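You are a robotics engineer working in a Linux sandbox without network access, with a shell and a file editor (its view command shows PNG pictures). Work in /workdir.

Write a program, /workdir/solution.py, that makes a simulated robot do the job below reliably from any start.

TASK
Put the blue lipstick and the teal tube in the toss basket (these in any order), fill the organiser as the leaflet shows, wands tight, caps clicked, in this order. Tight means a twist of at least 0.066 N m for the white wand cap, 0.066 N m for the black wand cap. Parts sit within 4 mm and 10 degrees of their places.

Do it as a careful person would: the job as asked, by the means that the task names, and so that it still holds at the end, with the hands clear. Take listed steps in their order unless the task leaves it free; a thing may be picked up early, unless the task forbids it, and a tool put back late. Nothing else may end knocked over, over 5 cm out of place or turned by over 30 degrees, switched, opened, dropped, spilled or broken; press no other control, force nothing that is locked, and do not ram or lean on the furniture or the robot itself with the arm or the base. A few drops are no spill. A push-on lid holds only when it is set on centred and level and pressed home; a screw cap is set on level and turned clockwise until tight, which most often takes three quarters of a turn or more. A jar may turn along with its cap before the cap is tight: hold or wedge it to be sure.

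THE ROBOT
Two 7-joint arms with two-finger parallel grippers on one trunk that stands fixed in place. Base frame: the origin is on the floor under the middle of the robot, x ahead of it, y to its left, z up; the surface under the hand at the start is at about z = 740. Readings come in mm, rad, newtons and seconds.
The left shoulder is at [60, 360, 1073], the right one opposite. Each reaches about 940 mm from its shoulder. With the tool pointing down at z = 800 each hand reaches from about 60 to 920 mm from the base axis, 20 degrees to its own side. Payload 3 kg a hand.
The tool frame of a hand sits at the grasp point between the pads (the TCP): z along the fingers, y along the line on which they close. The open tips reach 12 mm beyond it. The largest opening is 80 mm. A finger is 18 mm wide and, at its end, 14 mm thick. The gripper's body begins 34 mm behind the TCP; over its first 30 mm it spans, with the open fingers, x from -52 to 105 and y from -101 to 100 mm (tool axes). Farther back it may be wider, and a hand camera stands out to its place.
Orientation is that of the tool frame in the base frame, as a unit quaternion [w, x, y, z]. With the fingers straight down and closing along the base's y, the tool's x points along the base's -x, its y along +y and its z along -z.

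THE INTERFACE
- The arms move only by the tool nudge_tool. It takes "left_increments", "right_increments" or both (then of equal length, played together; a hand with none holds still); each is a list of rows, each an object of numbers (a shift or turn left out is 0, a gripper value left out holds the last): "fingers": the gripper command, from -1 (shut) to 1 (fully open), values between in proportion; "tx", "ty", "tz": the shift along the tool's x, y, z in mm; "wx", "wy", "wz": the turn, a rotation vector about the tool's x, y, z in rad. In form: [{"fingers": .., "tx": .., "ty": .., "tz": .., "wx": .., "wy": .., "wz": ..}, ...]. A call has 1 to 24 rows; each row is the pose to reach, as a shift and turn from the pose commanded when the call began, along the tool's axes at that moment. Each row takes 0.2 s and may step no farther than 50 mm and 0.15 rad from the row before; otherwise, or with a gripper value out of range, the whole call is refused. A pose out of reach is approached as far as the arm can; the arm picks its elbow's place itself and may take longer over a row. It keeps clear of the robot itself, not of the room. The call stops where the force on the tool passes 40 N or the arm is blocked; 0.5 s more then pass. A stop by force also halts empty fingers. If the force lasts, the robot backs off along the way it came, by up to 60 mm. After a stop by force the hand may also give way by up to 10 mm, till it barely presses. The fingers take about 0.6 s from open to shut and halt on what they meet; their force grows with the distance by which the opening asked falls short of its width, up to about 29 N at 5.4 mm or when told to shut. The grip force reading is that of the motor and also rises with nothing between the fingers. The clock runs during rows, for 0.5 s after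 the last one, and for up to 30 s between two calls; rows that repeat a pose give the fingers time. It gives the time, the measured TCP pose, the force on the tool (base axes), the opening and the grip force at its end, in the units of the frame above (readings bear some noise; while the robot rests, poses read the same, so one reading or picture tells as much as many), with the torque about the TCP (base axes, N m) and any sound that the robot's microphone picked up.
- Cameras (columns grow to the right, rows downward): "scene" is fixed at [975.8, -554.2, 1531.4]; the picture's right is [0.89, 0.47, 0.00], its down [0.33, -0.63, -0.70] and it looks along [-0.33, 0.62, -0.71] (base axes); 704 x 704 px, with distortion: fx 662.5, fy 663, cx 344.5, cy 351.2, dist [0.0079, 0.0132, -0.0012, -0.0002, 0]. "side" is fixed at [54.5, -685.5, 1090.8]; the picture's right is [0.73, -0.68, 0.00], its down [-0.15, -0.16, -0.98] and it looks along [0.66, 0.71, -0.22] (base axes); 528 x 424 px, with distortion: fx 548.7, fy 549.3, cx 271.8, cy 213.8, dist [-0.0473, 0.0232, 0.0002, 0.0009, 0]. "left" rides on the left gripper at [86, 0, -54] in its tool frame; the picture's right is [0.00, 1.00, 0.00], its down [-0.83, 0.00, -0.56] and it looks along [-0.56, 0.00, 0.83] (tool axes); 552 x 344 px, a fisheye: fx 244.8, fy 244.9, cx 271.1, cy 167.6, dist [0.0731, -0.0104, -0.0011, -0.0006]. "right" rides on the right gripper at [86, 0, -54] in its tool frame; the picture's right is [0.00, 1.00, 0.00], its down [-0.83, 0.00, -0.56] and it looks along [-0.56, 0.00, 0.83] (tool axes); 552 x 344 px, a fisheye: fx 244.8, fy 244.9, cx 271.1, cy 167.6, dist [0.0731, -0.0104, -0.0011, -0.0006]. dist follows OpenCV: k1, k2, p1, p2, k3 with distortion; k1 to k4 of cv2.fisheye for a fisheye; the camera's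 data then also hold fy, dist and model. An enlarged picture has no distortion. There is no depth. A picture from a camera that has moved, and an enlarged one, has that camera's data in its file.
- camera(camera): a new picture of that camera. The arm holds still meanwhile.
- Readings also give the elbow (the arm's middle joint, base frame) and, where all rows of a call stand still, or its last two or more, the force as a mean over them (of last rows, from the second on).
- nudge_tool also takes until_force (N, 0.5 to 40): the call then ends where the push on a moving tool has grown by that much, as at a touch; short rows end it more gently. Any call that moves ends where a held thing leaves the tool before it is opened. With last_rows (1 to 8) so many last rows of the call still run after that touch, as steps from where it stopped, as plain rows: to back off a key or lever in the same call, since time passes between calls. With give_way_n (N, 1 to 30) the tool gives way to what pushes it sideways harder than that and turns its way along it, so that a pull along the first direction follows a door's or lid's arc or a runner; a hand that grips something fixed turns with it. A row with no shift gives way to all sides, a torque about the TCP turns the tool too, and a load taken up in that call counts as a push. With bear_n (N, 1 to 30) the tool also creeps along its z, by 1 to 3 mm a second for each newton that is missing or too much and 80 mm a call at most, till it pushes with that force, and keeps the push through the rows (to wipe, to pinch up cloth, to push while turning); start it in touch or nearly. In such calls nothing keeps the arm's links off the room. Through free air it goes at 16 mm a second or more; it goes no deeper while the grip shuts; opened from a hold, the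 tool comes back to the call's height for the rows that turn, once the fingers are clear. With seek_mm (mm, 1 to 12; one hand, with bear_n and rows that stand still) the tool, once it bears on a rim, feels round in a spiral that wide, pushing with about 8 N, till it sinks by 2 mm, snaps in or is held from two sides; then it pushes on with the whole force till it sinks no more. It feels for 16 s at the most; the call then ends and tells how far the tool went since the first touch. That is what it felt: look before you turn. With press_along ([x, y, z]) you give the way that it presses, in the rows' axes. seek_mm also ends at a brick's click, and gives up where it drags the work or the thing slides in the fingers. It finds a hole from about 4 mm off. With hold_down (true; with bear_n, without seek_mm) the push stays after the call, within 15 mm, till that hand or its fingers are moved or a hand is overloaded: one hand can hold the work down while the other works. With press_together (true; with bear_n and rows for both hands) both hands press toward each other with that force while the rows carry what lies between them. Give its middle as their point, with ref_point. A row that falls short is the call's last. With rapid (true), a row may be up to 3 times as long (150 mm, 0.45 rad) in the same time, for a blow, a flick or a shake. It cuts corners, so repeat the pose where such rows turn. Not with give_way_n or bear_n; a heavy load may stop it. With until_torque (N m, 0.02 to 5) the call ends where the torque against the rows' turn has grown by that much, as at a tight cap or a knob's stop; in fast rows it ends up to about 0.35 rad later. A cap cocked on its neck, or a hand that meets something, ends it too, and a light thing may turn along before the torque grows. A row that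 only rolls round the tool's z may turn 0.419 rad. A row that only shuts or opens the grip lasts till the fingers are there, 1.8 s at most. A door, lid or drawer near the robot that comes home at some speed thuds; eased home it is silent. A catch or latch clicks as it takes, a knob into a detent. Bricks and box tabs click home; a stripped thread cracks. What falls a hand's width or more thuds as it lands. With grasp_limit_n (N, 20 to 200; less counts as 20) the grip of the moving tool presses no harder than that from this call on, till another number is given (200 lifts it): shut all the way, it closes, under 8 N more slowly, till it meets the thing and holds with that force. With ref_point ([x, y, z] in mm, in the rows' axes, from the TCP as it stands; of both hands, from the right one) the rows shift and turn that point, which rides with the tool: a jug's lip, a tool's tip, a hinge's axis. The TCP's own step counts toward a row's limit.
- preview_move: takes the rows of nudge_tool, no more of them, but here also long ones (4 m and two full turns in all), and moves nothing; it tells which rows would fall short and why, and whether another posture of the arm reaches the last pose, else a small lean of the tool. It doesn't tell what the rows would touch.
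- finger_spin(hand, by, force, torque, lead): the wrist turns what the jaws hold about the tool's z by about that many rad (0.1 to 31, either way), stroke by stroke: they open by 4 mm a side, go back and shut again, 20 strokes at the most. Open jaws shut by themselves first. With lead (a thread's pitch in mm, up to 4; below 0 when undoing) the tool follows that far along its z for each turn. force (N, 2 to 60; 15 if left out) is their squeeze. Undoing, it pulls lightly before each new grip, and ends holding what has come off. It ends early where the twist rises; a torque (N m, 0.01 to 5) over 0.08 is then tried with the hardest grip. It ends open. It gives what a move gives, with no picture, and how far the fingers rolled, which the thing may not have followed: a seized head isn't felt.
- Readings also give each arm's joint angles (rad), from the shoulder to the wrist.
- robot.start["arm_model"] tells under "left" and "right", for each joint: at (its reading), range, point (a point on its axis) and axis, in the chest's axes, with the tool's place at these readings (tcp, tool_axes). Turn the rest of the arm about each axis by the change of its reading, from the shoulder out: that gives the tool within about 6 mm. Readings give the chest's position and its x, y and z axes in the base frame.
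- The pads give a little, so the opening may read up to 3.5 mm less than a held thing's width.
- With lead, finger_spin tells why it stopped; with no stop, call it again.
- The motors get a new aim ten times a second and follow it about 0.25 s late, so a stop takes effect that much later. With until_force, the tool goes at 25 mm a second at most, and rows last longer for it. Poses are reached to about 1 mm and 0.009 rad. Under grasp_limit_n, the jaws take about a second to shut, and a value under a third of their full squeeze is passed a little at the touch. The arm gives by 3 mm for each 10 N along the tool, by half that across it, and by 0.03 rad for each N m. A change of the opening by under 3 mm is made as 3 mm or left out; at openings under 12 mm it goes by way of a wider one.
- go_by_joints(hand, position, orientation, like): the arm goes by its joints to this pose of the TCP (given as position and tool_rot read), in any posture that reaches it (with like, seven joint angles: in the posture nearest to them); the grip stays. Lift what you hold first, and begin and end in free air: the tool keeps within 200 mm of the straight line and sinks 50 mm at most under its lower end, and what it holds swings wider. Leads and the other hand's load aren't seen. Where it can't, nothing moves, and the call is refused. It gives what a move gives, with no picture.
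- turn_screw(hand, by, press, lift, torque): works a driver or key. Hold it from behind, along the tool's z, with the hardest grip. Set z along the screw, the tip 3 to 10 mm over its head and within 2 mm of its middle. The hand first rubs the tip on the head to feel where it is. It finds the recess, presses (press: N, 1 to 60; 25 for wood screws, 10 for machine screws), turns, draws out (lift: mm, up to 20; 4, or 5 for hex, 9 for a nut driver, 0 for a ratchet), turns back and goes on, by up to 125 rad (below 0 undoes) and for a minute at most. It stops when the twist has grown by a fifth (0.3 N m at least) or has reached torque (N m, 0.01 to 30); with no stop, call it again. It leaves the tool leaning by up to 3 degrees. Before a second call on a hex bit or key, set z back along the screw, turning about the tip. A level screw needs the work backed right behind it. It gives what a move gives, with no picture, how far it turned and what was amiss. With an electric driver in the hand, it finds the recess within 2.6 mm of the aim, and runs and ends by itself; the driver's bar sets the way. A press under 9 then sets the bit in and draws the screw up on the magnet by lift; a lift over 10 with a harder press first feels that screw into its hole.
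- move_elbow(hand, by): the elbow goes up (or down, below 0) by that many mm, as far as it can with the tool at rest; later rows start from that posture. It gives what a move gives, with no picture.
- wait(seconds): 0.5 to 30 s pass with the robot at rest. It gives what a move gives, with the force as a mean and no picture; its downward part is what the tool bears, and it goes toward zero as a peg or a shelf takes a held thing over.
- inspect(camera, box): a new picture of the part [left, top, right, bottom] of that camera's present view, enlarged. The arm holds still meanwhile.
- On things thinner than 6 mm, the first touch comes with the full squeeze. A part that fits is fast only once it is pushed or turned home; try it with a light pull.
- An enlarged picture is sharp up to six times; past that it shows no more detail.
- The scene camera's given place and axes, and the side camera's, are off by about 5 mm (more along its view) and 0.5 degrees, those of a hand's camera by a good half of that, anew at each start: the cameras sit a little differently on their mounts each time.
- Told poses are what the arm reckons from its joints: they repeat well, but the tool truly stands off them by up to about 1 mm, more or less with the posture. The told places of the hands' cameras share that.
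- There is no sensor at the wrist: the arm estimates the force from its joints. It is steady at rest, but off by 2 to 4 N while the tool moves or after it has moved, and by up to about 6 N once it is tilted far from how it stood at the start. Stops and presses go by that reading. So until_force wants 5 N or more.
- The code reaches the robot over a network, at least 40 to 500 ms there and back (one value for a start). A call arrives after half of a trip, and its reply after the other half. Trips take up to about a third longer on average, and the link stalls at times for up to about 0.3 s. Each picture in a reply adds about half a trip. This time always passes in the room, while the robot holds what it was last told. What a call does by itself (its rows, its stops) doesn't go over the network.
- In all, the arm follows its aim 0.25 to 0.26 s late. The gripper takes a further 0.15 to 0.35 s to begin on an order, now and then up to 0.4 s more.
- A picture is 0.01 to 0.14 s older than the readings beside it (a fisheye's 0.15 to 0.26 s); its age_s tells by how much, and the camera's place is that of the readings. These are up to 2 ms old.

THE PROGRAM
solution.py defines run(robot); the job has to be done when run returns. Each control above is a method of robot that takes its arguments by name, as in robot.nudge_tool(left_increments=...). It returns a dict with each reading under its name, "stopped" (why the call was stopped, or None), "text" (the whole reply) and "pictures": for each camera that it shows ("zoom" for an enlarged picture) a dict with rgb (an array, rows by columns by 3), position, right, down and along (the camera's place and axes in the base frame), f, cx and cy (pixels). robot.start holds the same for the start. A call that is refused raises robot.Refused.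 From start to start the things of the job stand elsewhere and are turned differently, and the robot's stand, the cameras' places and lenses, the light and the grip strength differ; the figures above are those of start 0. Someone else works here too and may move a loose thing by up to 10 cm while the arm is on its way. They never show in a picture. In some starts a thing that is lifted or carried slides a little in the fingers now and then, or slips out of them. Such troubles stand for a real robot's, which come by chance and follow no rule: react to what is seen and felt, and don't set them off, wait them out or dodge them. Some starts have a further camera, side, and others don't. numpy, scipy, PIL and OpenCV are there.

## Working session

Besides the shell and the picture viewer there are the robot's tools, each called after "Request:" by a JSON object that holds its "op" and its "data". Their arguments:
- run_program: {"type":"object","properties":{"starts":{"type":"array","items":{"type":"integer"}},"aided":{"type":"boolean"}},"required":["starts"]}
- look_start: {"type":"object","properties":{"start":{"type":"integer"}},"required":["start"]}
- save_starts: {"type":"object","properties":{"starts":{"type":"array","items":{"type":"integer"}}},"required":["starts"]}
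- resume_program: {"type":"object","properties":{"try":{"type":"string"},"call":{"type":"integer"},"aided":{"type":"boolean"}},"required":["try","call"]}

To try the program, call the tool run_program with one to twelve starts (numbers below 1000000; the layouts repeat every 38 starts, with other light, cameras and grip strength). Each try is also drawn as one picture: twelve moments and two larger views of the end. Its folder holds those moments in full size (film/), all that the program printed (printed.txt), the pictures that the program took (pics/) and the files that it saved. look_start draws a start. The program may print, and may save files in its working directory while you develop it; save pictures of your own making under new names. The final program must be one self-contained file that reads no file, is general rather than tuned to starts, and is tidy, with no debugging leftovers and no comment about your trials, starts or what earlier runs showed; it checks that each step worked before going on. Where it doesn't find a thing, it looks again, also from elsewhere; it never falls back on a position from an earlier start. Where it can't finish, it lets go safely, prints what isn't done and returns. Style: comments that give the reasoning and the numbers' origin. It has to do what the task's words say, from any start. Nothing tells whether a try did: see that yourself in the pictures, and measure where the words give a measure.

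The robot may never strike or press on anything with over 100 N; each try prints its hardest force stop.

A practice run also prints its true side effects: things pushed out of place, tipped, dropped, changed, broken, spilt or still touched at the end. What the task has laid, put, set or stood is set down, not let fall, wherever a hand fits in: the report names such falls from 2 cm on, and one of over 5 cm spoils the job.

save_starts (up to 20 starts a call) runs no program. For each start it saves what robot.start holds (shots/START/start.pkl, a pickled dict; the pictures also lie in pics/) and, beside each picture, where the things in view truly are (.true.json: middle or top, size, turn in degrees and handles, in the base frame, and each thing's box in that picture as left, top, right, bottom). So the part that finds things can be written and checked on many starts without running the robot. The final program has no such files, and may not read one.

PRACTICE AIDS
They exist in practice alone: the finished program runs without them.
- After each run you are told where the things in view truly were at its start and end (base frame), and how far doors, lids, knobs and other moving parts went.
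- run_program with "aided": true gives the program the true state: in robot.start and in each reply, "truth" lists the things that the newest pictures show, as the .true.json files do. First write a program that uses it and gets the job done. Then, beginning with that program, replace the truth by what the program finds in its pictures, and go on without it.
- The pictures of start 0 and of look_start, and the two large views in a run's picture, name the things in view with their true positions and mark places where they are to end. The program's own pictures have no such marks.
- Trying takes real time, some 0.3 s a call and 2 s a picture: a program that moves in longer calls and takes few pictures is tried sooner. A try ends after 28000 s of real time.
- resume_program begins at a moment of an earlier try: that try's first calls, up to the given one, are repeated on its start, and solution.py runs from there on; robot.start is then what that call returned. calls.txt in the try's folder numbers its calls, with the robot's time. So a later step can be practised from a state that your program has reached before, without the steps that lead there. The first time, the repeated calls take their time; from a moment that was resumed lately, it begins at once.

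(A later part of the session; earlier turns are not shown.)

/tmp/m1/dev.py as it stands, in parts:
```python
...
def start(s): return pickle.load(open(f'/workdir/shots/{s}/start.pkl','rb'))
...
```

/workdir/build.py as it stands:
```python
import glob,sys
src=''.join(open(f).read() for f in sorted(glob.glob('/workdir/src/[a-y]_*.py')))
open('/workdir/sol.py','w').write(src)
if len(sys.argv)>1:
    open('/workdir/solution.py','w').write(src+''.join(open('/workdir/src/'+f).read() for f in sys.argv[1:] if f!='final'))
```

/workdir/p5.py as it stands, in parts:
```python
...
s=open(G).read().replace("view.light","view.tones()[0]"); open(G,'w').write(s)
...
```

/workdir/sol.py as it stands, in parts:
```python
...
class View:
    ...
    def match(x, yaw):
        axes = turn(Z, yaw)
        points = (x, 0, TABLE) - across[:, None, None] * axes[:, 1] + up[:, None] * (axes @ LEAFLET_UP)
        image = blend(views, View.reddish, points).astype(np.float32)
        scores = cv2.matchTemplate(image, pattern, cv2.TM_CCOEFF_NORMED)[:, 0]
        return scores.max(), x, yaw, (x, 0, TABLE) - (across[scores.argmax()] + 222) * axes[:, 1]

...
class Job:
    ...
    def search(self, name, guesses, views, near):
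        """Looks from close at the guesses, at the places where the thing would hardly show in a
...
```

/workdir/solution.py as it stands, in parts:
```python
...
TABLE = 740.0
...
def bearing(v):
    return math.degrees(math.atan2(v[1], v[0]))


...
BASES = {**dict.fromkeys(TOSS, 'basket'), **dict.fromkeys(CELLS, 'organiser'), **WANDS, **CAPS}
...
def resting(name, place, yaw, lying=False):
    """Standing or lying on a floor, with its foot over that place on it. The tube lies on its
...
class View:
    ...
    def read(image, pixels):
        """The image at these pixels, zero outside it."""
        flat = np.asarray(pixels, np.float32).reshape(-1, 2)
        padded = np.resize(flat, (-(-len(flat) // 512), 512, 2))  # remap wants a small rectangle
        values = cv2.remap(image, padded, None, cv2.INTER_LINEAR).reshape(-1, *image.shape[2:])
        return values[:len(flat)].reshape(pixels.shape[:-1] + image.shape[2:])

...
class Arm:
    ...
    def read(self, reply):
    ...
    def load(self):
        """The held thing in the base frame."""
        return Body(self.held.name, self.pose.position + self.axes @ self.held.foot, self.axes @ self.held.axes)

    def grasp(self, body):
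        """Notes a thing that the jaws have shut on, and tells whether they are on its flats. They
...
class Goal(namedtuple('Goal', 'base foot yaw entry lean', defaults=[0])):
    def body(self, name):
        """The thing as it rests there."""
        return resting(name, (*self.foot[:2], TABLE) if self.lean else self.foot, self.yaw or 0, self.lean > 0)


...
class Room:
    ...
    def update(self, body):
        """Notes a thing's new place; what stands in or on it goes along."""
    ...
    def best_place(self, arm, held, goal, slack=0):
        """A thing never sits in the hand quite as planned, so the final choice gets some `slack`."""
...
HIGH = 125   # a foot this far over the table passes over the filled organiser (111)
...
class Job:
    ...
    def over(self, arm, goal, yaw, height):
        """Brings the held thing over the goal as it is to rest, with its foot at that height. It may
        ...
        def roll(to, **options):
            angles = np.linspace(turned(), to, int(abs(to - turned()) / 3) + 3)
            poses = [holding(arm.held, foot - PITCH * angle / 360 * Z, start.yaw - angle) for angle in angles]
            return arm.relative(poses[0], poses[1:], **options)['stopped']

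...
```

```bash
cd /workdir && cp solution.py final_p20.py && cat > z_h227.txt <<'EOF'

import pickle
TN={'gold cap':'gold lipstick cap','black cap':'black lipstick cap','red cap':'red lipstick cap','gold lipstick':'gold satin lipstick','black lipstick':'black satin lipstick','red lipstick':'red satin lipstick','green lipstick':'green satin lipstick','organiser':'marble organiser','basket':'toss basket'}
class P:
    def __init__(s,r): s.r=r; s.Refused=r.Refused; s.start=pickle.load(open('/workdir/shots/227/start.pkl','rb'))
    def __getattr__(s,k):
        def call(**a):
            try: r=getattr(s.r,k)(**a)
            except s.r.Refused as e: print(k,'refused',e); raise
            if k in('nudge_tool','go_by_joints'): print(k,[x[0] for x in a if 'incr' in x],[len(a[x]) for x in a if 'incr' in x],r['left_position'],'y%.0f'%(bearing(Rotation.from_quat(np.roll(r['left_tool_rot'],-1)).as_matrix()[:,1])-90),r['left_joint angles'],'short' if 'out of reach' in r['text'] else '')
            return r
        return call
def run(robot):
    p=P(robot); job=Job(p); now=dict(robot.start)
    for a in job.arms: a.read(now)
    room=job.room
    room.update(resting('organiser',(595,57,740),-90))
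    for n in ('pink lip cream','orange lip cream','purple lip cream','brown lip cream','gold lipstick','black lipstick','white wand cap','black wand cap'):
        room.things[n]=room.goal(n,BASES[n]).body(n); room.bases[n]=BASES[n]
    arm=job.arms[0]; print(arm.pose, arm.joints)
    arm.grasp(resting('red lipstick',(476.3,133.8,760),0))
    goal=room.goal('red lipstick','organiser')
    pose=room.best_place(arm,arm.held,goal,slack=1.5).pose; print(pose)
    try:
        job.over(arm,goal,pose.yaw,TABLE+HIGH); print('arrived',arm.pose,arm.joints)
        job.over(arm,goal,pose.yaw,TABLE+39); print('arrived',arm.pose,arm.joints)
    except Trouble as t: print('trouble',t)
EOF
cat final_p20.py z_h227.txt > solution.py
```

```text
(no output)
```

Request:
{"op": "resume_program", "data": {"try": "042_start227", "call": 838, "aided": true}}

```text
start 227: the program ran to its end; ended at 1622 s after 7 calls; force stops 0; side effects: none; picture: runs/045_start227/film.png
truly, at the start (base frame, mm): blue lipstick middle [724.0, 88.0, 770.0], turned 2.0 degrees; toss basket top [567.0, -281.0, 742.0], turned 173.0 degrees; teal tube middle [665.0, 192.0, 781.0], turned -99.0 degrees; marble organiser middle [595.0, 57.0, 755.0], turned -90.0 degrees; gold satin lipstick middle [655.0, 359.0, 774.0], turned 72.0 degrees; black satin lipstick middle [481.0, 59.0, 774.0], turned -155.0 degrees; red satin lipstick middle [477.0, 134.0, 774.0], turned 95.0 degrees; green satin lipstick middle [758.0, 24.0, 778.0], turned 82.0 degrees; pink lip cream middle [490.0, -117.0, 773.0], turned -66.0 degrees; orange lip cream middle [605.0, -134.0, 789.0], turned -66.0 degrees; purple lip cream middle [434.0, 108.0, 773.0], turned 125.0 degrees; brown lip cream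 middle [662.0, -116.0, 789.0], turned -92.0 degrees; gold lipstick cap middle [687.0, 42.0, 762.0], turned 164.0 degrees; black lipstick cap middle [700.0, 360.0, 762.0], turned -51.0 degrees; red lipstick cap middle [694.0, 303.0, 762.0], turned 125.0 degrees; white wand cap middle [714.0, -55.0, 795.0], turned -77.0 degrees
truly, at the end (base frame, mm): blue lipstick middle [543.0, -279.0, 772.0], turned -39.0 degrees; toss basket top [567.0, -281.0, 742.0], turned 173.0 degrees; teal tube middle [590.0, -285.0, 783.0], turned -60.0 degrees; marble organiser middle [595.0, 57.0, 755.0], turned -90.0 degrees; gold satin lipstick middle [575.0, 117.0, 784.0], turned -80.0 degrees; black satin lipstick middle [574.0, 77.0, 784.0], turned -84.0 degrees; red satin lipstick middle [503.0, 11.0, 774.0], turned -163.0 degrees; green satin lipstick middle [758.0, 24.0, 778.0], turned 82.0 degrees; pink lip cream middle [621.0, 117.0, 783.0], turned -92.0 degrees; orange lip cream middle [621.0, 77.0, 799.0], turned 0.0 degrees; purple lip cream middle [622.0, 37.0, 783.0], turned 180.0 degrees; brown lip cream middle [623.0, -3.0, 799.0], turned -1.0 degrees; gold lipstick cap middle [687.0, 42.0, 762.0], turned 164.0 degrees; black lipstick cap middle [700.0, 360.0, 762.0], turned -51.0 degrees; red lipstick cap middle [694.0, 303.0, 762.0], turned 125.0 degrees; white wand cap middle [621.0, 117.0, 805.0], turned 89.0 degrees
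Pose(position=array([476.1, 133.5, 812.6]), yaw=-90.0, tilt=34.717715367736) [-0.396, 0.449, 0.819, 2.482, 1.107, 0.278, -2.3]
Pose(position=array([575.28190779,  37.10260604, 802.6       ]), yaw=np.float64(20.000000000000014), tilt=34.717715367736)
nudge_tool ['l'] [22] [498.6, 19.1, 917.3] y13 [1.457, 0.665, -0.695, 1.777, 2.876, -0.571, -1.77] short
nudge_tool ['l'] [18] [475.7, 133.7, 843.6] y-90 [0.813, 0.244, -0.394, 2.478, 1.391, 0.646, -2.37] 
nudge_tool ['l'] [19] [329.6, 499.3, 1030.4] y0 [-0.459, -0.759, -0.017, 2.855, -0.014, 1.047, -0.463] 
nudge_tool ['l'] [17] [500.7, 9.7, 917.3] y20 [-1.121, -0.674, 1.913, 2.354, 0.133, 0.333, 1.168] 
arrived Pose(position=array([500.7,   9.7, 917.3]), yaw=19.994119798548383, tilt=35.1380506865161) [-1.121, -0.674, 1.913, 2.354, 0.133, 0.333, 1.168]
nudge_tool ['l'] [9] [507.0, 12.7, 931.5] y20 [-1.112, -0.649, 1.88, 2.347, 0.124, 0.353, 1.147] 
trouble the red lipstick slipped out of the fingers
```

```bash
cd /workdir && python build.py final && for s in 214 217 225 226 227; do echo "== $s"; grep -E "^==|lower \(|gripped False" runs/042_start$s/log.txt | awk '/^==/{n=$0;c=0;next} /gripped/{print n, $0; next} {c++; if(c>1||$0!~/above -?[0-9]\./) print n, $0}' | cut -c1-190; done; cat t57.py | head -30; python t57.py runs/042_*/log.txt 2>&1 | tail -30
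```

```text
== 214
== #70 t=115 teal tube   gripped False 10.6
== #572 t=1061 gold lipstick   lower (0, 0) above 18.7 tip off [0.7 1.1] yaw -84 tilt 30 err [0.3 0.3 0.7] dyaw -0 ttilt 3
== #572 t=1061 gold lipstick   lower (0.9, 0) above 20.1 tip off [ 0.7 -0.5] yaw -84 tilt 31 err [0.4 0.9 1.1] dyaw -0 ttilt 3
== #572 t=1061 gold lipstick   lower (-0.9, 0) above 1.1 tip off [-0.9  1.4] yaw -84 tilt 31 err [0.8 0.6 1.1] dyaw -0 ttilt 2
== #727 t=1397 gold cap   lower (0, 0) above 22.5 tip off [-0.  -0.1] yaw -84 tilt 8 err [ 0.1  0.6 -0.5] dyaw -0 ttilt 1
== #727 t=1397 gold cap   lower (0.9, 0) above 22.6 tip off [ 0.3 -0.3] yaw -84 tilt 8 err [ 0.4  0.4 -0.4] dyaw -0 ttilt 1
== #727 t=1397 gold cap   lower (-0.9, 0) above 1.3 tip off [-0.1  1. ] yaw -84 tilt 8 err [-0.   0.7  0.3] dyaw -0 ttilt 1
== #777 t=1494 black cap   lower (0, 0) above 21.8 tip off [ 1.3 -0.7] yaw -45 tilt 0 err [ 0.6 -0.3 -0.2] dyaw 0 ttilt 0
== #777 t=1494 black cap   lower (0.9, 0) above 22.1 tip off [ 1.7 -1.1] yaw -45 tilt 0 err [ 0.9 -0.7  0.1] dyaw -0 ttilt 0
== #777 t=1494 black cap   lower (-0.9, 0) above 22.1 tip off [0.4 0.1] yaw -45 tilt -0 err [ 0.6 -0.5 -0.9] dyaw 0 ttilt 0
== #777 t=1494 black cap   lower (0.45, 0.8) above 21.9 tip off [0.9 0.2] yaw -45 tilt -0 err [ 0.2 -0.5 -1.1] dyaw 0 ttilt 0
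== #777 t=1494 black cap   lower (-0.45, -0.8) above 22.1 tip off [ 0.1 -1.3] yaw -45 tilt 0 err [ 0.3 -0.9  0.1] dyaw -0 ttilt 0
== #777 t=1494 black cap   lower (0.45, -0.8) above 1.0 tip off [-0.3 -0.9] yaw -45 tilt -0 err [ 0.  -0.6 -0. ] dyaw -0 ttilt 0
== 217
== #72 t=117 teal tube   gripped False 9.8
== #72 t=117 teal tube   gripped False 9.9
== #72 t=117 teal tube   lower (0, 0) above 0.3 tip off [-0.3 -0.2] yaw 44 tilt -0 err [-0.3  0.   0.3] dyaw -90 ttilt 0
== 225
== #70 t=117 teal tube   gripped False 10.5
== #119 t=258 pink lip cream   gripped False 21.6
== #119 t=258 pink lip cream   lower (0, 0) above -0.1 tip off [ 0.2 -0.1] yaw -84 tilt 1 err [-0.6 -0.9 -0.1] dyaw -0 ttilt 1
== #820 t=1422 black cap   lower (0, 0) above 22.1 tip off [0.4 0.7] yaw 135 tilt 21 err [0.3 0.4 0.1] dyaw -0 ttilt 1
== #820 t=1422 black cap   lower (0.9, 0) above 1.2 tip off [0.1 0.7] yaw 135 tilt 21 err [-0.   0.3 -0.8] dyaw 0 ttilt 1
== 226
== #92 t=223 teal tube   gripped False 11.3
== #204 t=470 purple lip cream   gripped False 21.1
== #204 t=470 purple lip cream   lower (0, 0) above 0.9 tip off [0.1 0.2] yaw 90 tilt 5 err [ 0.6 -0.9  0.9] dyaw 0 ttilt 1
== #763 t=1608 black cap   lower (0, 0) above 21.1 tip off [ 0.9 -0.4] yaw -1 tilt 0 err [ 0.5 -0.8 -0.9] dyaw 0 ttilt 4
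== #763 t=1608 black cap   lower (0.9, 0) above 1.1 tip off [ 1.2 -0. ] yaw -1 tilt -0 err [ 0.9 -0.5 -0.9] dyaw 0 ttilt 1
== 227
== #71 t=123 teal tube   gripped False 10.3
== #768 t=1442 black lipstick   lower (0, 0) above 1.7 tip off [ 0.3 -0.2] yaw 180 tilt -20 err [ 0.9 -0.7  1.7] dyaw -0 ttilt 1
import glob,re,ast,numpy as np
w=lambda a,p=90:(a+p/2)%p-p/2
rows=[]
for f in sorted(glob.glob('runs/0[123]*/log.txt')):
    L=open(f).read().split('\n')
    fin=[l for l in L if l.startswith('FINAL')]
    if not fin: continue
    T={x[0]:x for x in ast.literal_eval(fin[0][6:])}
    if 'marble organiser' not in T: continue
    o=T['marble organiser'][2]
    # per wand: the strokes
    cur=None; st={}; y0=None
    for i,l in enumerate(L):
        if l.startswith('=='): cur=' '.join(l.split()[3:])
        m=re.match(r'  grip (white|black) wand cap \w+ \[.*\] yaw (\S+) tilt (\S+)',l)
        if m: y0=float(m[2]); tilt=m[3]; who=m[1]
        m=re.match(r'  stroke done (\w+) yaw (\S+)',l)
        if m and y0 is not None: st.setdefault(who,[]).append((m[1]=='True',y0-float(m[2]),tilt,float(m[2]),i))
    for who,b in(('white','pink lip cream'),('black','purple lip cream')):
        if who in st and st[who][-1][0] and b in T:
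            s=st[who]; cap=T.get(who+' wand cap')
            rows.append((f[5:-8],who,w(T[b][2]-o),w(s[-1][3]-o),w(cap[2]-T[b][2]) if cap else np.nan,round(sum(x[1] for x in s)),len(s),s[-1][1],s[-1][2],s[-1][4]))
a=np.array([r[2:5] for r in rows],float)
print(len(rows))
for who in('white','black'):
    k=[r[1]==who for r in rows]
    print(who,'bottle',np.percentile(a[k,0],[0,5,25,50,75,95,100]),'hand-bottle',np.percentile(w(a[k,1]-a[k,0]),[0,5,25,50,75,95,100]),'cap-bottle',np.nanpercentile(a[k,2],[0,5,25,50,75,95,100]))
for r in rows:
    if abs(r[2])>4 or abs(w(r[3]-r[2]))>5: print(r)
print(sorted((r[5],r[6]) for r in rows))
105
white bottle [-4.  -2.4 -2.  -1.  -1.   4.6 14. ] hand-bottle [-24.  -16.4  -2.   -1.    0.    0.4   1. ] cap-bottle [-3.  -1.4  0.   0.   1.   2.   4. ]
black bottle [-5.  -2.  -2.  -1.  -1.   4.6 14. ] hand-bottle [-21.   -18.45  -2.    -1.    -1.     0.     3.  ] cap-bottle [-9.   -7.75 -2.75  3.5   9.75 14.75 16.  ]
('022_start29', 'white', 14.0, -2.0, 4.0, 551, 6, 5.0, '0', 399)
('023_start0', 'white', 14.0, -4.0, 0.0, 550, 7, 6.0, '0', 417)
('023_start16', 'black', -5.0, -6.0, nan, 555, 4, 15.0, '0', 504)
('026_start14', 'black', 9.0, -5.0, nan, 556, 7, 11.0, '0', 642)
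('027_start94', 'black', 14.0, -7.0, nan, 540, 4, 3.0, '0', 450)
('028_start99', 'white', 10.0, -6.0, 0.0, 552, 4, 11.0, '0', 415)
('031_start114', 'black', 14.0, -5.0, nan, 550, 7, 6.0, '0', 603)
('036_start207', 'black', -1.0, -18.0, nan, 566, 7, 21.0, '0', 509)
('036_start209', 'white', -1.0, -18.0, 1.0, 567, 7, 22.0, '0', 358)
('036_start209', 'black', 1.0, -17.0, nan, 572, 7, 22.0, '0', 514)
('036_start210', 'white', -1.0, -25.0, 0.0, 565, 5, 118.0, '0', 363)
('036_start210', 'black', -1.0, -20.0, nan, 560, 4, 21.0, '0', 481)
[(526, 4), (536, 4), (538, 7), (539, 4), (539, 7), (540, 4), (540, 4), (540, 4), (540, 4), (540, 4), (540, 4), (540, 4), (540, 7), (541, 4), (541, 4), (541, 4), (541, 4), (541, 4), (541, 4), (542, 4), (542, 4), (542, 4), (542, 4), (542, 4), (542, 4), (542, 4), (542, 4), (542, 7), (543, 4), (543, 4), (543, 4), (543, 4), (543, 7), (544, 4), (544, 4), (544, 4), (544, 4), (544, 4), (544, 4), (544, 4), (544, 4), (544, 4), (544, 4), (544, 6), (544, 6), (544, 7), (544, 7), (544, 7), (545, 4), (545, 4), (545, 4), (545, 4), (545, 4), (545, 4), (545, 4), (545, 4), (545, 4), (545, 6), (545, 6), (545, 7), (545, 7), (545, 7), (545, 7), (545, 7), (546, 4), (546, 4), (546, 4), (546, 4), (546, 6), (546, 6), (546, 7), (546, 7), (546, 7), (546, 7), (547, 4), (547, 4), (547, 6), (547, 7), (548, 4), (548, 4), (548, 7), (549, 4), (549, 4), (550, 4), (550, 4), (550, 7), (550, 7), (550, 7), (551, 4), (551, 4), (551, 4), (551, 5), (551, 6), (551, 7), (552, 4), (552, 7), (553, 5), (554, 5), (555, 4), (556, 7), (560, 4), (565, 5), (566, 7), (567, 7), (572, 7)]
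('036_start207', 'black', -1.0, -18.0, nan, 566, 7, 21.0, '0', 509)
('036_start209', 'white', -1.0, -18.0, 1.0, 567, 7, 22.0, '0', 358)
('036_start209', 'black', 1.0, -17.0, nan, 572, 7, 22.0, '0', 514)
('036_start210', 'white', -1.0, -25.0, 0.0, 565, 5, 118.0, '0', 363)
```

```bash
cd /workdir && python - <<'EOF'
import re,glob,numpy as np
for f in sorted(glob.glob('runs/042_*/log.txt')):
    L=open(f).read().split('\n'); tot={}
    for i,l in enumerate(L):
        m=re.match(r'  grip (white|black) wand cap \w+ \[.*\] yaw (\S+) tilt (\S+)',l)
        if m: y0=float(m[2]); who=m[1]; i0=i
        m=re.match(r'  stroke done (\w+) yaw (\S+)',l)
        if m:
            tot[who]=tot.get(who,0)+y0-float(m[2])
            if m[1]=='True':
                rows=[re.search(r' y(-?\d+) F.* M (\S+) gap (\S+)',x) for x in L[i0:i]]
                rows=[(int(r[1]),float(r[2]),float(r[3])) for r in rows if r]
                print(f[5:-8],who,'total %.0f'%tot[who],rows[-6:])
EOF
```

```text
042_start214 white total 559 [(-175, 0.03, 18.6), (-175, 0.04, 18.6), (-194, 0.28, 18.7), (-214, 0.41, 22.0), (-196, 0.01, 21.6), (-193, 0.05, 21.6)]
042_start214 black total 541 [(-176, 0.12, 18.6), (-176, 0.12, 18.6), (-195, 0.16, 19.0), (-202, 0.48, 20.2), (-184, 0.0, 18.6), (-174, 0.0, 18.6)]
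042_start217 white total 546 [(-262, 0.09, 18.6), (78, 0.1, 18.6), (72, 0.37, 18.8), (65, 0.46, 19.7), (83, 0.02, 18.6), (-270, -0.04, 18.6)]
042_start217 black total 545 [(-269, 0.09, 18.6), (-269, 0.09, 18.6), (73, 0.15, 18.8), (66, 0.61, 19.9), (84, 0.06, 18.6), (-268, 0.05, 18.6)]
042_start225 white total 545 [(-263, 0.25, 18.5), (77, 0.2, 18.5), (75, 0.31, 18.6), (68, 0.46, 19.9), (86, 0.03, 18.6), (-265, -0.01, 18.6)]
042_start225 black total 544 [(-263, 0.06, 18.6), (77, 0.22, 18.6), (75, 0.24, 18.6), (68, 0.34, 19.7), (86, -0.03, 18.6), (-266, -0.04, 18.6)]
042_start226 white total 547 [(-267, -0.02, 18.7), (73, 0.12, 18.7), (66, 0.16, 19.1), (59, 0.29, 20.3), (77, 0.02, 18.7), (88, -0.13, 18.7)]
042_start226 black total 542 [(-265, -0.08, 18.7), (75, -0.04, 18.7), (71, 0.05, 18.7), (63, 0.37, 19.9), (82, 0.07, 18.7), (89, 0.04, 18.7)]
042_start227 white total 567 [(-266, 0.06, 18.5), (74, -0.1, 18.5), (72, 0.12, 18.6), (65, 0.55, 19.2), (45, 0.24, 22.7), (63, -0.18, 22.6)]
042_start227 black total 545 [(86, -0.07, 18.6), (78, -0.1, 18.6), (70, 0.01, 18.6), (63, 0.37, 19.5), (80, -0.14, 18.6), (87, 0.06, 18.6)]
```

```bash
cd /workdir && python build.py final && cmp solution.py final_p20.py && awk 'length>120' solution.py | wc -l && python -m pyflakes solution.py 2>&1 | head; grep -n "open(\|pickle\|truth" solution.py | head
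```

```text
0
python3.13: No module named pyflakes
```

Request:
{"op": "run_program", "data": {"starts": [229,230,231,232,233,234]}}

```text
start 229: the program ran to its end; ended at 1527 s after 759 calls; force stops 0; side effects: none; picture: runs/046_start229/film.png
truly, at the start (base frame, mm): blue lipstick middle [516.0, 348.0, 770.0], turned -84.0 degrees; toss basket top [658.0, -265.0, 742.0], turned -90.0 degrees; teal tube middle [809.0, 383.0, 781.0], turned -62.0 degrees; marble organiser middle [736.0, 65.0, 755.0], turned -25.0 degrees; gold satin lipstick middle [639.0, 251.0, 774.0], turned 10.0 degrees; black satin lipstick middle [531.0, 183.0, 774.0], turned 88.0 degrees; red satin lipstick middle [881.0, 373.0, 774.0], turned 165.0 degrees; green satin lipstick middle [659.0, 211.0, 778.0], turned -165.0 degrees; pink lip cream middle [556.0, 17.0, 773.0], turned 126.0 degrees; orange lip cream middle [571.0, -83.0, 789.0], turned -117.0 degrees; purple lip cream middle [580.0, -195.0, 773.0], turned 110.0 degrees; brown lip cream middle [713.0, -132.0, 789.0], turned -85.0 degrees; gold lipstick cap middle [601.0, 104.0, 762.0], turned 141.0 degrees; black lipstick cap middle [487.0, 37.0, 762.0], turned -121.0 degrees; red lipstick cap middle [744.0, 256.0, 762.0], turned -87.0 degrees; white wand cap middle [779.0, -93.0, 795.0], turned -91.0 degrees
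truly, at the end (base frame, mm): blue lipstick middle [659.0, -242.0, 772.0], turned -60.0 degrees; toss basket top [658.0, -265.0, 742.0], turned -90.0 degrees; teal tube middle [658.0, -288.0, 783.0], turned -135.0 degrees; marble organiser middle [736.0, 65.0, 755.0], turned -25.0 degrees; gold satin lipstick middle [673.0, 72.0, 784.0], turned -179.0 degrees; black satin lipstick middle [710.0, 56.0, 784.0], turned 11.0 degrees; red satin lipstick middle [746.0, 39.0, 784.0], turned -111.0 degrees; green satin lipstick middle [782.0, 21.0, 788.0], turned -172.0 degrees; pink lip cream middle [693.0, 114.0, 783.0], turned 153.0 degrees; orange lip cream middle [729.0, 97.0, 799.0], turned -25.0 degrees; purple lip cream middle [765.0, 79.0, 783.0], turned 155.0 degrees; brown lip cream middle [802.0, 63.0, 799.0], turned -115.0 degrees; gold lipstick cap middle [673.0, 72.0, 804.0], turned 178.0 degrees; black lipstick cap middle [710.0, 56.0, 804.0], turned -105.0 degrees; red lipstick cap middle [746.0, 39.0, 804.0], turned -109.0 degrees; white wand cap middle [693.0, 114.0, 805.0], turned 153.0 degrees
All is in its place.

start 230: the program ran to its end; ended at 1418 s after 769 calls; force stops 0; side effects: none; picture: runs/046_start230/film.png
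truly, at the start (base frame, mm): blue lipstick middle [800.0, 269.0, 770.0], turned -20.0 degrees; toss basket top [708.0, -265.0, 742.0], turned -90.0 degrees; teal tube middle [680.0, 390.0, 781.0], turned -63.0 degrees; marble organiser middle [571.0, 50.0, 755.0], turned 146.0 degrees; gold satin lipstick middle [603.0, 271.0, 774.0], turned -137.0 degrees; black satin lipstick middle [739.0, 245.0, 774.0], turned 166.0 degrees; red satin lipstick middle [629.0, 363.0, 774.0], turned 152.0 degrees; green satin lipstick middle [949.0, 309.0, 778.0], turned -176.0 degrees; pink lip cream middle [766.0, 193.0, 773.0], turned -151.0 degrees; orange lip cream middle [822.0, -84.0, 789.0], turned -64.0 degrees; purple lip cream middle [728.0, 295.0, 773.0], turned 144.0 degrees; brown lip cream middle [816.0, -148.0, 789.0], turned -49.0 degrees; gold lipstick cap middle [858.0, 212.0, 762.0], turned -53.0 degrees; black lipstick cap middle [708.0, -76.0, 762.0], turned 54.0 degrees; red lipstick cap middle [816.0, 341.0, 762.0], turned -33.0 degrees; white wand cap middle [766.0, 16.0, 795.0], turned -82.0 degrees
truly, at the end (base frame, mm): blue lipstick middle [710.0, -241.0, 772.0], turned -1.0 degrees; toss basket top [708.0, -265.0, 742.0], turned -90.0 degrees; teal tube middle [708.0, -289.0, 783.0], turned -134.0 degrees; marble organiser middle [571.0, 50.0, 755.0], turned 146.0 degrees; gold satin lipstick middle [631.0, 33.0, 784.0], turned -56.0 degrees; black satin lipstick middle [600.0, 55.0, 784.0], turned 141.0 degrees; red satin lipstick middle [565.0, 77.0, 784.0], turned 137.0 degrees; green satin lipstick middle [532.0, 100.0, 788.0], turned 79.0 degrees; pink lip cream middle [606.0, -5.0, 783.0], turned -125.0 degrees; orange lip cream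 middle [572.0, 17.0, 799.0], turned 56.0 degrees; purple lip cream middle [539.0, 40.0, 783.0], turned -124.0 degrees; brown lip cream middle [505.0, 63.0, 799.0], turned 56.0 degrees; gold lipstick cap middle [631.0, 33.0, 804.0], turned -167.0 degrees; black lipstick cap middle [600.0, 55.0, 804.0], turned 139.0 degrees; red lipstick cap middle [565.0, 77.0, 804.0], turned -74.0 degrees; white wand cap middle [606.0, -5.0, 805.0], turned 145.0 degrees
All is in its place.

start 231: the program ran to its end; ended at 1506 s after 765 calls; force stops 0; side effects: none; picture: runs/046_start231/film.png
truly, at the start (base frame, mm): blue lipstick middle [433.0, -22.0, 770.0], turned 109.0 degrees; toss basket top [608.0, -315.0, 742.0], turned -90.0 degrees; teal tube middle [725.0, 251.0, 781.0], turned -53.0 degrees; marble organiser middle [601.0, -49.0, 755.0], turned -179.0 degrees; gold satin lipstick middle [544.0, 355.0, 774.0], turned -108.0 degrees; black satin lipstick middle [747.0, -19.0, 774.0], turned -163.0 degrees; red satin lipstick middle [544.0, 81.0, 774.0], turned 151.0 degrees; green satin lipstick middle [677.0, 97.0, 778.0], turned -68.0 degrees; pink lip cream middle [483.0, 33.0, 773.0], turned -35.0 degrees; orange lip cream middle [652.0, -134.0, 789.0], turned -76.0 degrees; purple lip cream middle [686.0, -291.0, 773.0], turned -23.0 degrees; brown lip cream middle [594.0, -183.0, 789.0], turned -90.0 degrees; gold lipstick cap middle [441.0, 189.0, 762.0], turned -174.0 degrees; black lipstick cap middle [481.0, -119.0, 762.0], turned -115.0 degrees; red lipstick cap middle [529.0, 165.0, 762.0], turned 154.0 degrees; white wand cap middle [700.0, -193.0, 795.0], turned -93.0 degrees
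truly, at the end (base frame, mm): blue lipstick middle [608.0, -290.0, 772.0], turned 110.0 degrees; toss basket top [608.0, -315.0, 742.0], turned -90.0 degrees; teal tube middle [609.0, -339.0, 783.0], turned -138.0 degrees; marble organiser middle [601.0, -49.0, 755.0], turned -179.0 degrees; gold satin lipstick middle [661.0, -28.0, 784.0], turned -48.0 degrees; black satin lipstick middle [621.0, -30.0, 784.0], turned 108.0 degrees; red satin lipstick middle [581.0, -30.0, 784.0], turned -153.0 degrees; green satin lipstick middle [541.0, -30.0, 788.0], turned -58.0 degrees; pink lip cream middle [661.0, -75.0, 783.0], turned -90.0 degrees; orange lip cream middle [621.0, -74.0, 799.0], turned -90.0 degrees; purple lip cream middle [581.0, -76.0, 783.0], turned -91.0 degrees; brown lip cream middle [541.0, -76.0, 799.0], turned -89.0 degrees; gold lipstick cap middle [661.0, -28.0, 804.0], turned 158.0 degrees; black lipstick cap middle [621.0, -30.0, 804.0], turned -23.0 degrees; red lipstick cap middle [581.0, -30.0, 804.0], turned 155.0 degrees; white wand cap middle [661.0, -75.0, 805.0], turned 0.0 degrees
All is in its place.

start 232: the program ran to its end; ended at 1395 s after 865 calls; force stops 0; side effects: none; picture: runs/046_start232/film.png
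truly, at the start (base frame, mm): blue lipstick middle [430.0, 259.0, 770.0], turned 55.0 degrees; toss basket top [549.0, -241.0, 742.0], turned -140.0 degrees; teal tube middle [696.0, 194.0, 781.0], turned -67.0 degrees; marble organiser middle [668.0, 19.0, 755.0], turned -94.0 degrees; gold satin lipstick middle [606.0, 394.0, 774.0], turned 158.0 degrees; black satin lipstick middle [528.0, 71.0, 774.0], turned -22.0 degrees; red satin lipstick middle [736.0, -141.0, 774.0], turned -75.0 degrees; green satin lipstick middle [690.0, 298.0, 778.0], turned -96.0 degrees; pink lip cream middle [560.0, -80.0, 773.0], turned -161.0 degrees; orange lip cream middle [691.0, -148.0, 789.0], turned -123.0 degrees; purple lip cream middle [786.0, -212.0, 773.0], turned 89.0 degrees; brown lip cream middle [715.0, -198.0, 789.0], turned -96.0 degrees; gold lipstick cap middle [808.0, 393.0, 762.0], turned -176.0 degrees; black lipstick cap middle [804.0, 7.0, 762.0], turned 45.0 degrees; red lipstick cap middle [775.0, 295.0, 762.0], turned -77.0 degrees; white wand cap middle [791.0, -87.0, 795.0], turned -82.0 degrees
truly, at the end (base frame, mm): blue lipstick middle [569.0, -226.0, 772.0], turned 67.0 degrees; toss basket top [549.0, -241.0, 742.0], turned -140.0 degrees; teal tube middle [530.0, -256.0, 783.0], turned -95.0 degrees; marble organiser middle [668.0, 19.0, 755.0], turned -94.0 degrees; gold satin lipstick middle [652.0, 80.0, 784.0], turned 33.0 degrees; black satin lipstick middle [648.0, 41.0, 784.0], turned 57.0 degrees; red satin lipstick middle [646.0, 1.0, 784.0], turned -122.0 degrees; green satin lipstick middle [644.0, -39.0, 788.0], turned -19.0 degrees; pink lip cream middle [698.0, 77.0, 783.0], turned 174.0 degrees; orange lip cream middle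 [695.0, 36.0, 799.0], turned 175.0 degrees; purple lip cream middle [692.0, -3.0, 783.0], turned 85.0 degrees; brown lip cream middle [690.0, -43.0, 799.0], turned -95.0 degrees; gold lipstick cap middle [652.0, 80.0, 804.0], turned -146.0 degrees; black lipstick cap middle [648.0, 41.0, 804.0], turned 51.0 degrees; red lipstick cap middle [646.0, 1.0, 804.0], turned -67.0 degrees; white wand cap middle [698.0, 77.0, 805.0], turned 84.0 degrees
All is in its place.

start 233: the program ran to its end; ended at 1374 s after 793 calls; force stops 0; side effects: none; picture: runs/046_start233/film.png
truly, at the start (base frame, mm): blue lipstick middle [558.0, -87.0, 770.0], turned 155.0 degrees; toss basket top [658.0, -365.0, 742.0], turned -90.0 degrees; teal tube middle [799.0, 251.0, 781.0], turned -59.0 degrees; marble organiser middle [763.0, 53.0, 755.0], turned -176.0 degrees; gold satin lipstick middle [600.0, 63.0, 774.0], turned -150.0 degrees; black satin lipstick middle [705.0, 171.0, 774.0], turned 167.0 degrees; red satin lipstick middle [624.0, -57.0, 774.0], turned -137.0 degrees; green satin lipstick middle [800.0, 169.0, 778.0], turned -118.0 degrees; pink lip cream middle [791.0, -252.0, 773.0], turned -119.0 degrees; orange lip cream middle [731.0, -110.0, 789.0], turned -113.0 degrees; purple lip cream middle [822.0, -73.0, 773.0], turned -3.0 degrees; brown lip cream middle [666.0, -204.0, 789.0], turned -58.0 degrees; gold lipstick cap middle [780.0, -108.0, 762.0], turned 85.0 degrees; black lipstick cap middle [646.0, 218.0, 762.0], turned 41.0 degrees; red lipstick cap middle [664.0, 305.0, 762.0], turned 177.0 degrees; white wand cap middle [755.0, -159.0, 795.0], turned -100.0 degrees
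truly, at the end (base frame, mm): blue lipstick middle [658.0, -341.0, 772.0], turned -173.0 degrees; toss basket top [658.0, -365.0, 742.0], turned -90.0 degrees; teal tube middle [658.0, -389.0, 783.0], turned -136.0 degrees; marble organiser middle [720.0, 52.0, 755.0], turned -176.0 degrees; gold satin lipstick middle [778.0, 76.0, 784.0], turned -134.0 degrees; black satin lipstick middle [739.0, 73.0, 784.0], turned 148.0 degrees; red satin lipstick middle [699.0, 70.0, 784.0], turned 149.0 degrees; green satin lipstick middle [659.0, 68.0, 788.0], turned -165.0 degrees; pink lip cream middle [782.0, 30.0, 783.0], turned -177.0 degrees; orange lip cream middle [743.0, 28.0, 799.0], turned -176.0 degrees; purple lip cream middle [702.0, 24.0, 783.0], turned 3.0 degrees; brown lip cream middle [663.0, 21.0, 799.0], turned -86.0 degrees; gold lipstick cap middle [778.0, 76.0, 804.0], turned 157.0 degrees; black lipstick cap middle [739.0, 73.0, 804.0], turned -22.0 degrees; red lipstick cap middle [699.0, 70.0, 804.0], turned 146.0 degrees; white wand cap middle [782.0, 30.0, 805.0], turned -177.0 degrees
All is in its place.

start 234: the program ran to its end; ended at 1252 s after 731 calls; force stops 0; side effects: none; picture: runs/046_start234/film.png
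truly, at the start (base frame, mm): blue lipstick middle [552.0, 61.0, 770.0], turned 39.0 degrees; toss basket top [608.0, -215.0, 742.0], turned -90.0 degrees; teal tube middle [580.0, 274.0, 781.0], turned -58.0 degrees; marble organiser middle [684.0, 99.0, 755.0], turned 7.0 degrees; gold satin lipstick middle [723.0, 318.0, 774.0], turned -62.0 degrees; black satin lipstick middle [598.0, 189.0, 774.0], turned -100.0 degrees; red satin lipstick middle [481.0, 52.0, 774.0], turned 59.0 degrees; green satin lipstick middle [678.0, 238.0, 778.0], turned -59.0 degrees; pink lip cream middle [478.0, 143.0, 773.0], turned 18.0 degrees; orange lip cream middle [560.0, -55.0, 789.0], turned -97.0 degrees; purple lip cream middle [522.0, -167.0, 773.0], turned 41.0 degrees; brown lip cream middle [667.0, 10.0, 789.0], turned -101.0 degrees; gold lipstick cap middle [845.0, 382.0, 762.0], turned -85.0 degrees; black lipstick cap middle [802.0, 467.0, 762.0], turned 12.0 degrees; red lipstick cap middle [565.0, 374.0, 762.0], turned 124.0 degrees; white wand cap middle [720.0, -57.0, 795.0], turned -93.0 degrees
truly, at the end (base frame, mm): blue lipstick middle [607.0, -191.0, 772.0], turned 91.0 degrees; toss basket top [608.0, -215.0, 742.0], turned -90.0 degrees; teal tube middle [608.0, -238.0, 783.0], turned -72.0 degrees; marble organiser middle [684.0, 99.0, 755.0], turned 7.0 degrees; gold satin lipstick middle [627.0, 71.0, 784.0], turned -84.0 degrees; black satin lipstick middle [668.0, 76.0, 784.0], turned 25.0 degrees; red satin lipstick middle [706.0, 82.0, 784.0], turned 41.0 degrees; green satin lipstick middle [747.0, 87.0, 788.0], turned -58.0 degrees; pink lip cream middle [622.0, 116.0, 783.0], turned 7.0 degrees; orange lip cream middle [661.0, 122.0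, 799.0], turned -83.0 degrees; purple lip cream middle [701.0, 127.0, 783.0], turned -84.0 degrees; brown lip cream middle [741.0, 132.0, 799.0], turned 8.0 degrees; gold lipstick cap middle [627.0, 71.0, 804.0], turned -1.0 degrees; black lipstick cap middle [668.0, 76.0, 804.0], turned -36.0 degrees; red lipstick cap middle [706.0, 82.0, 804.0], turned 137.0 degrees; white wand cap middle [622.0, 116.0, 805.0], turned 7.0 degrees
All is in its place.
```

```bash
cd /workdir && cmp solution.py final_p20.py && echo same && wc -l solution.py && ls runs | tail -8
```

```text
same
2197 solution.py
043_start227
045_start227
046_start229
046_start230
046_start231
046_start232
046_start233
046_start234
```

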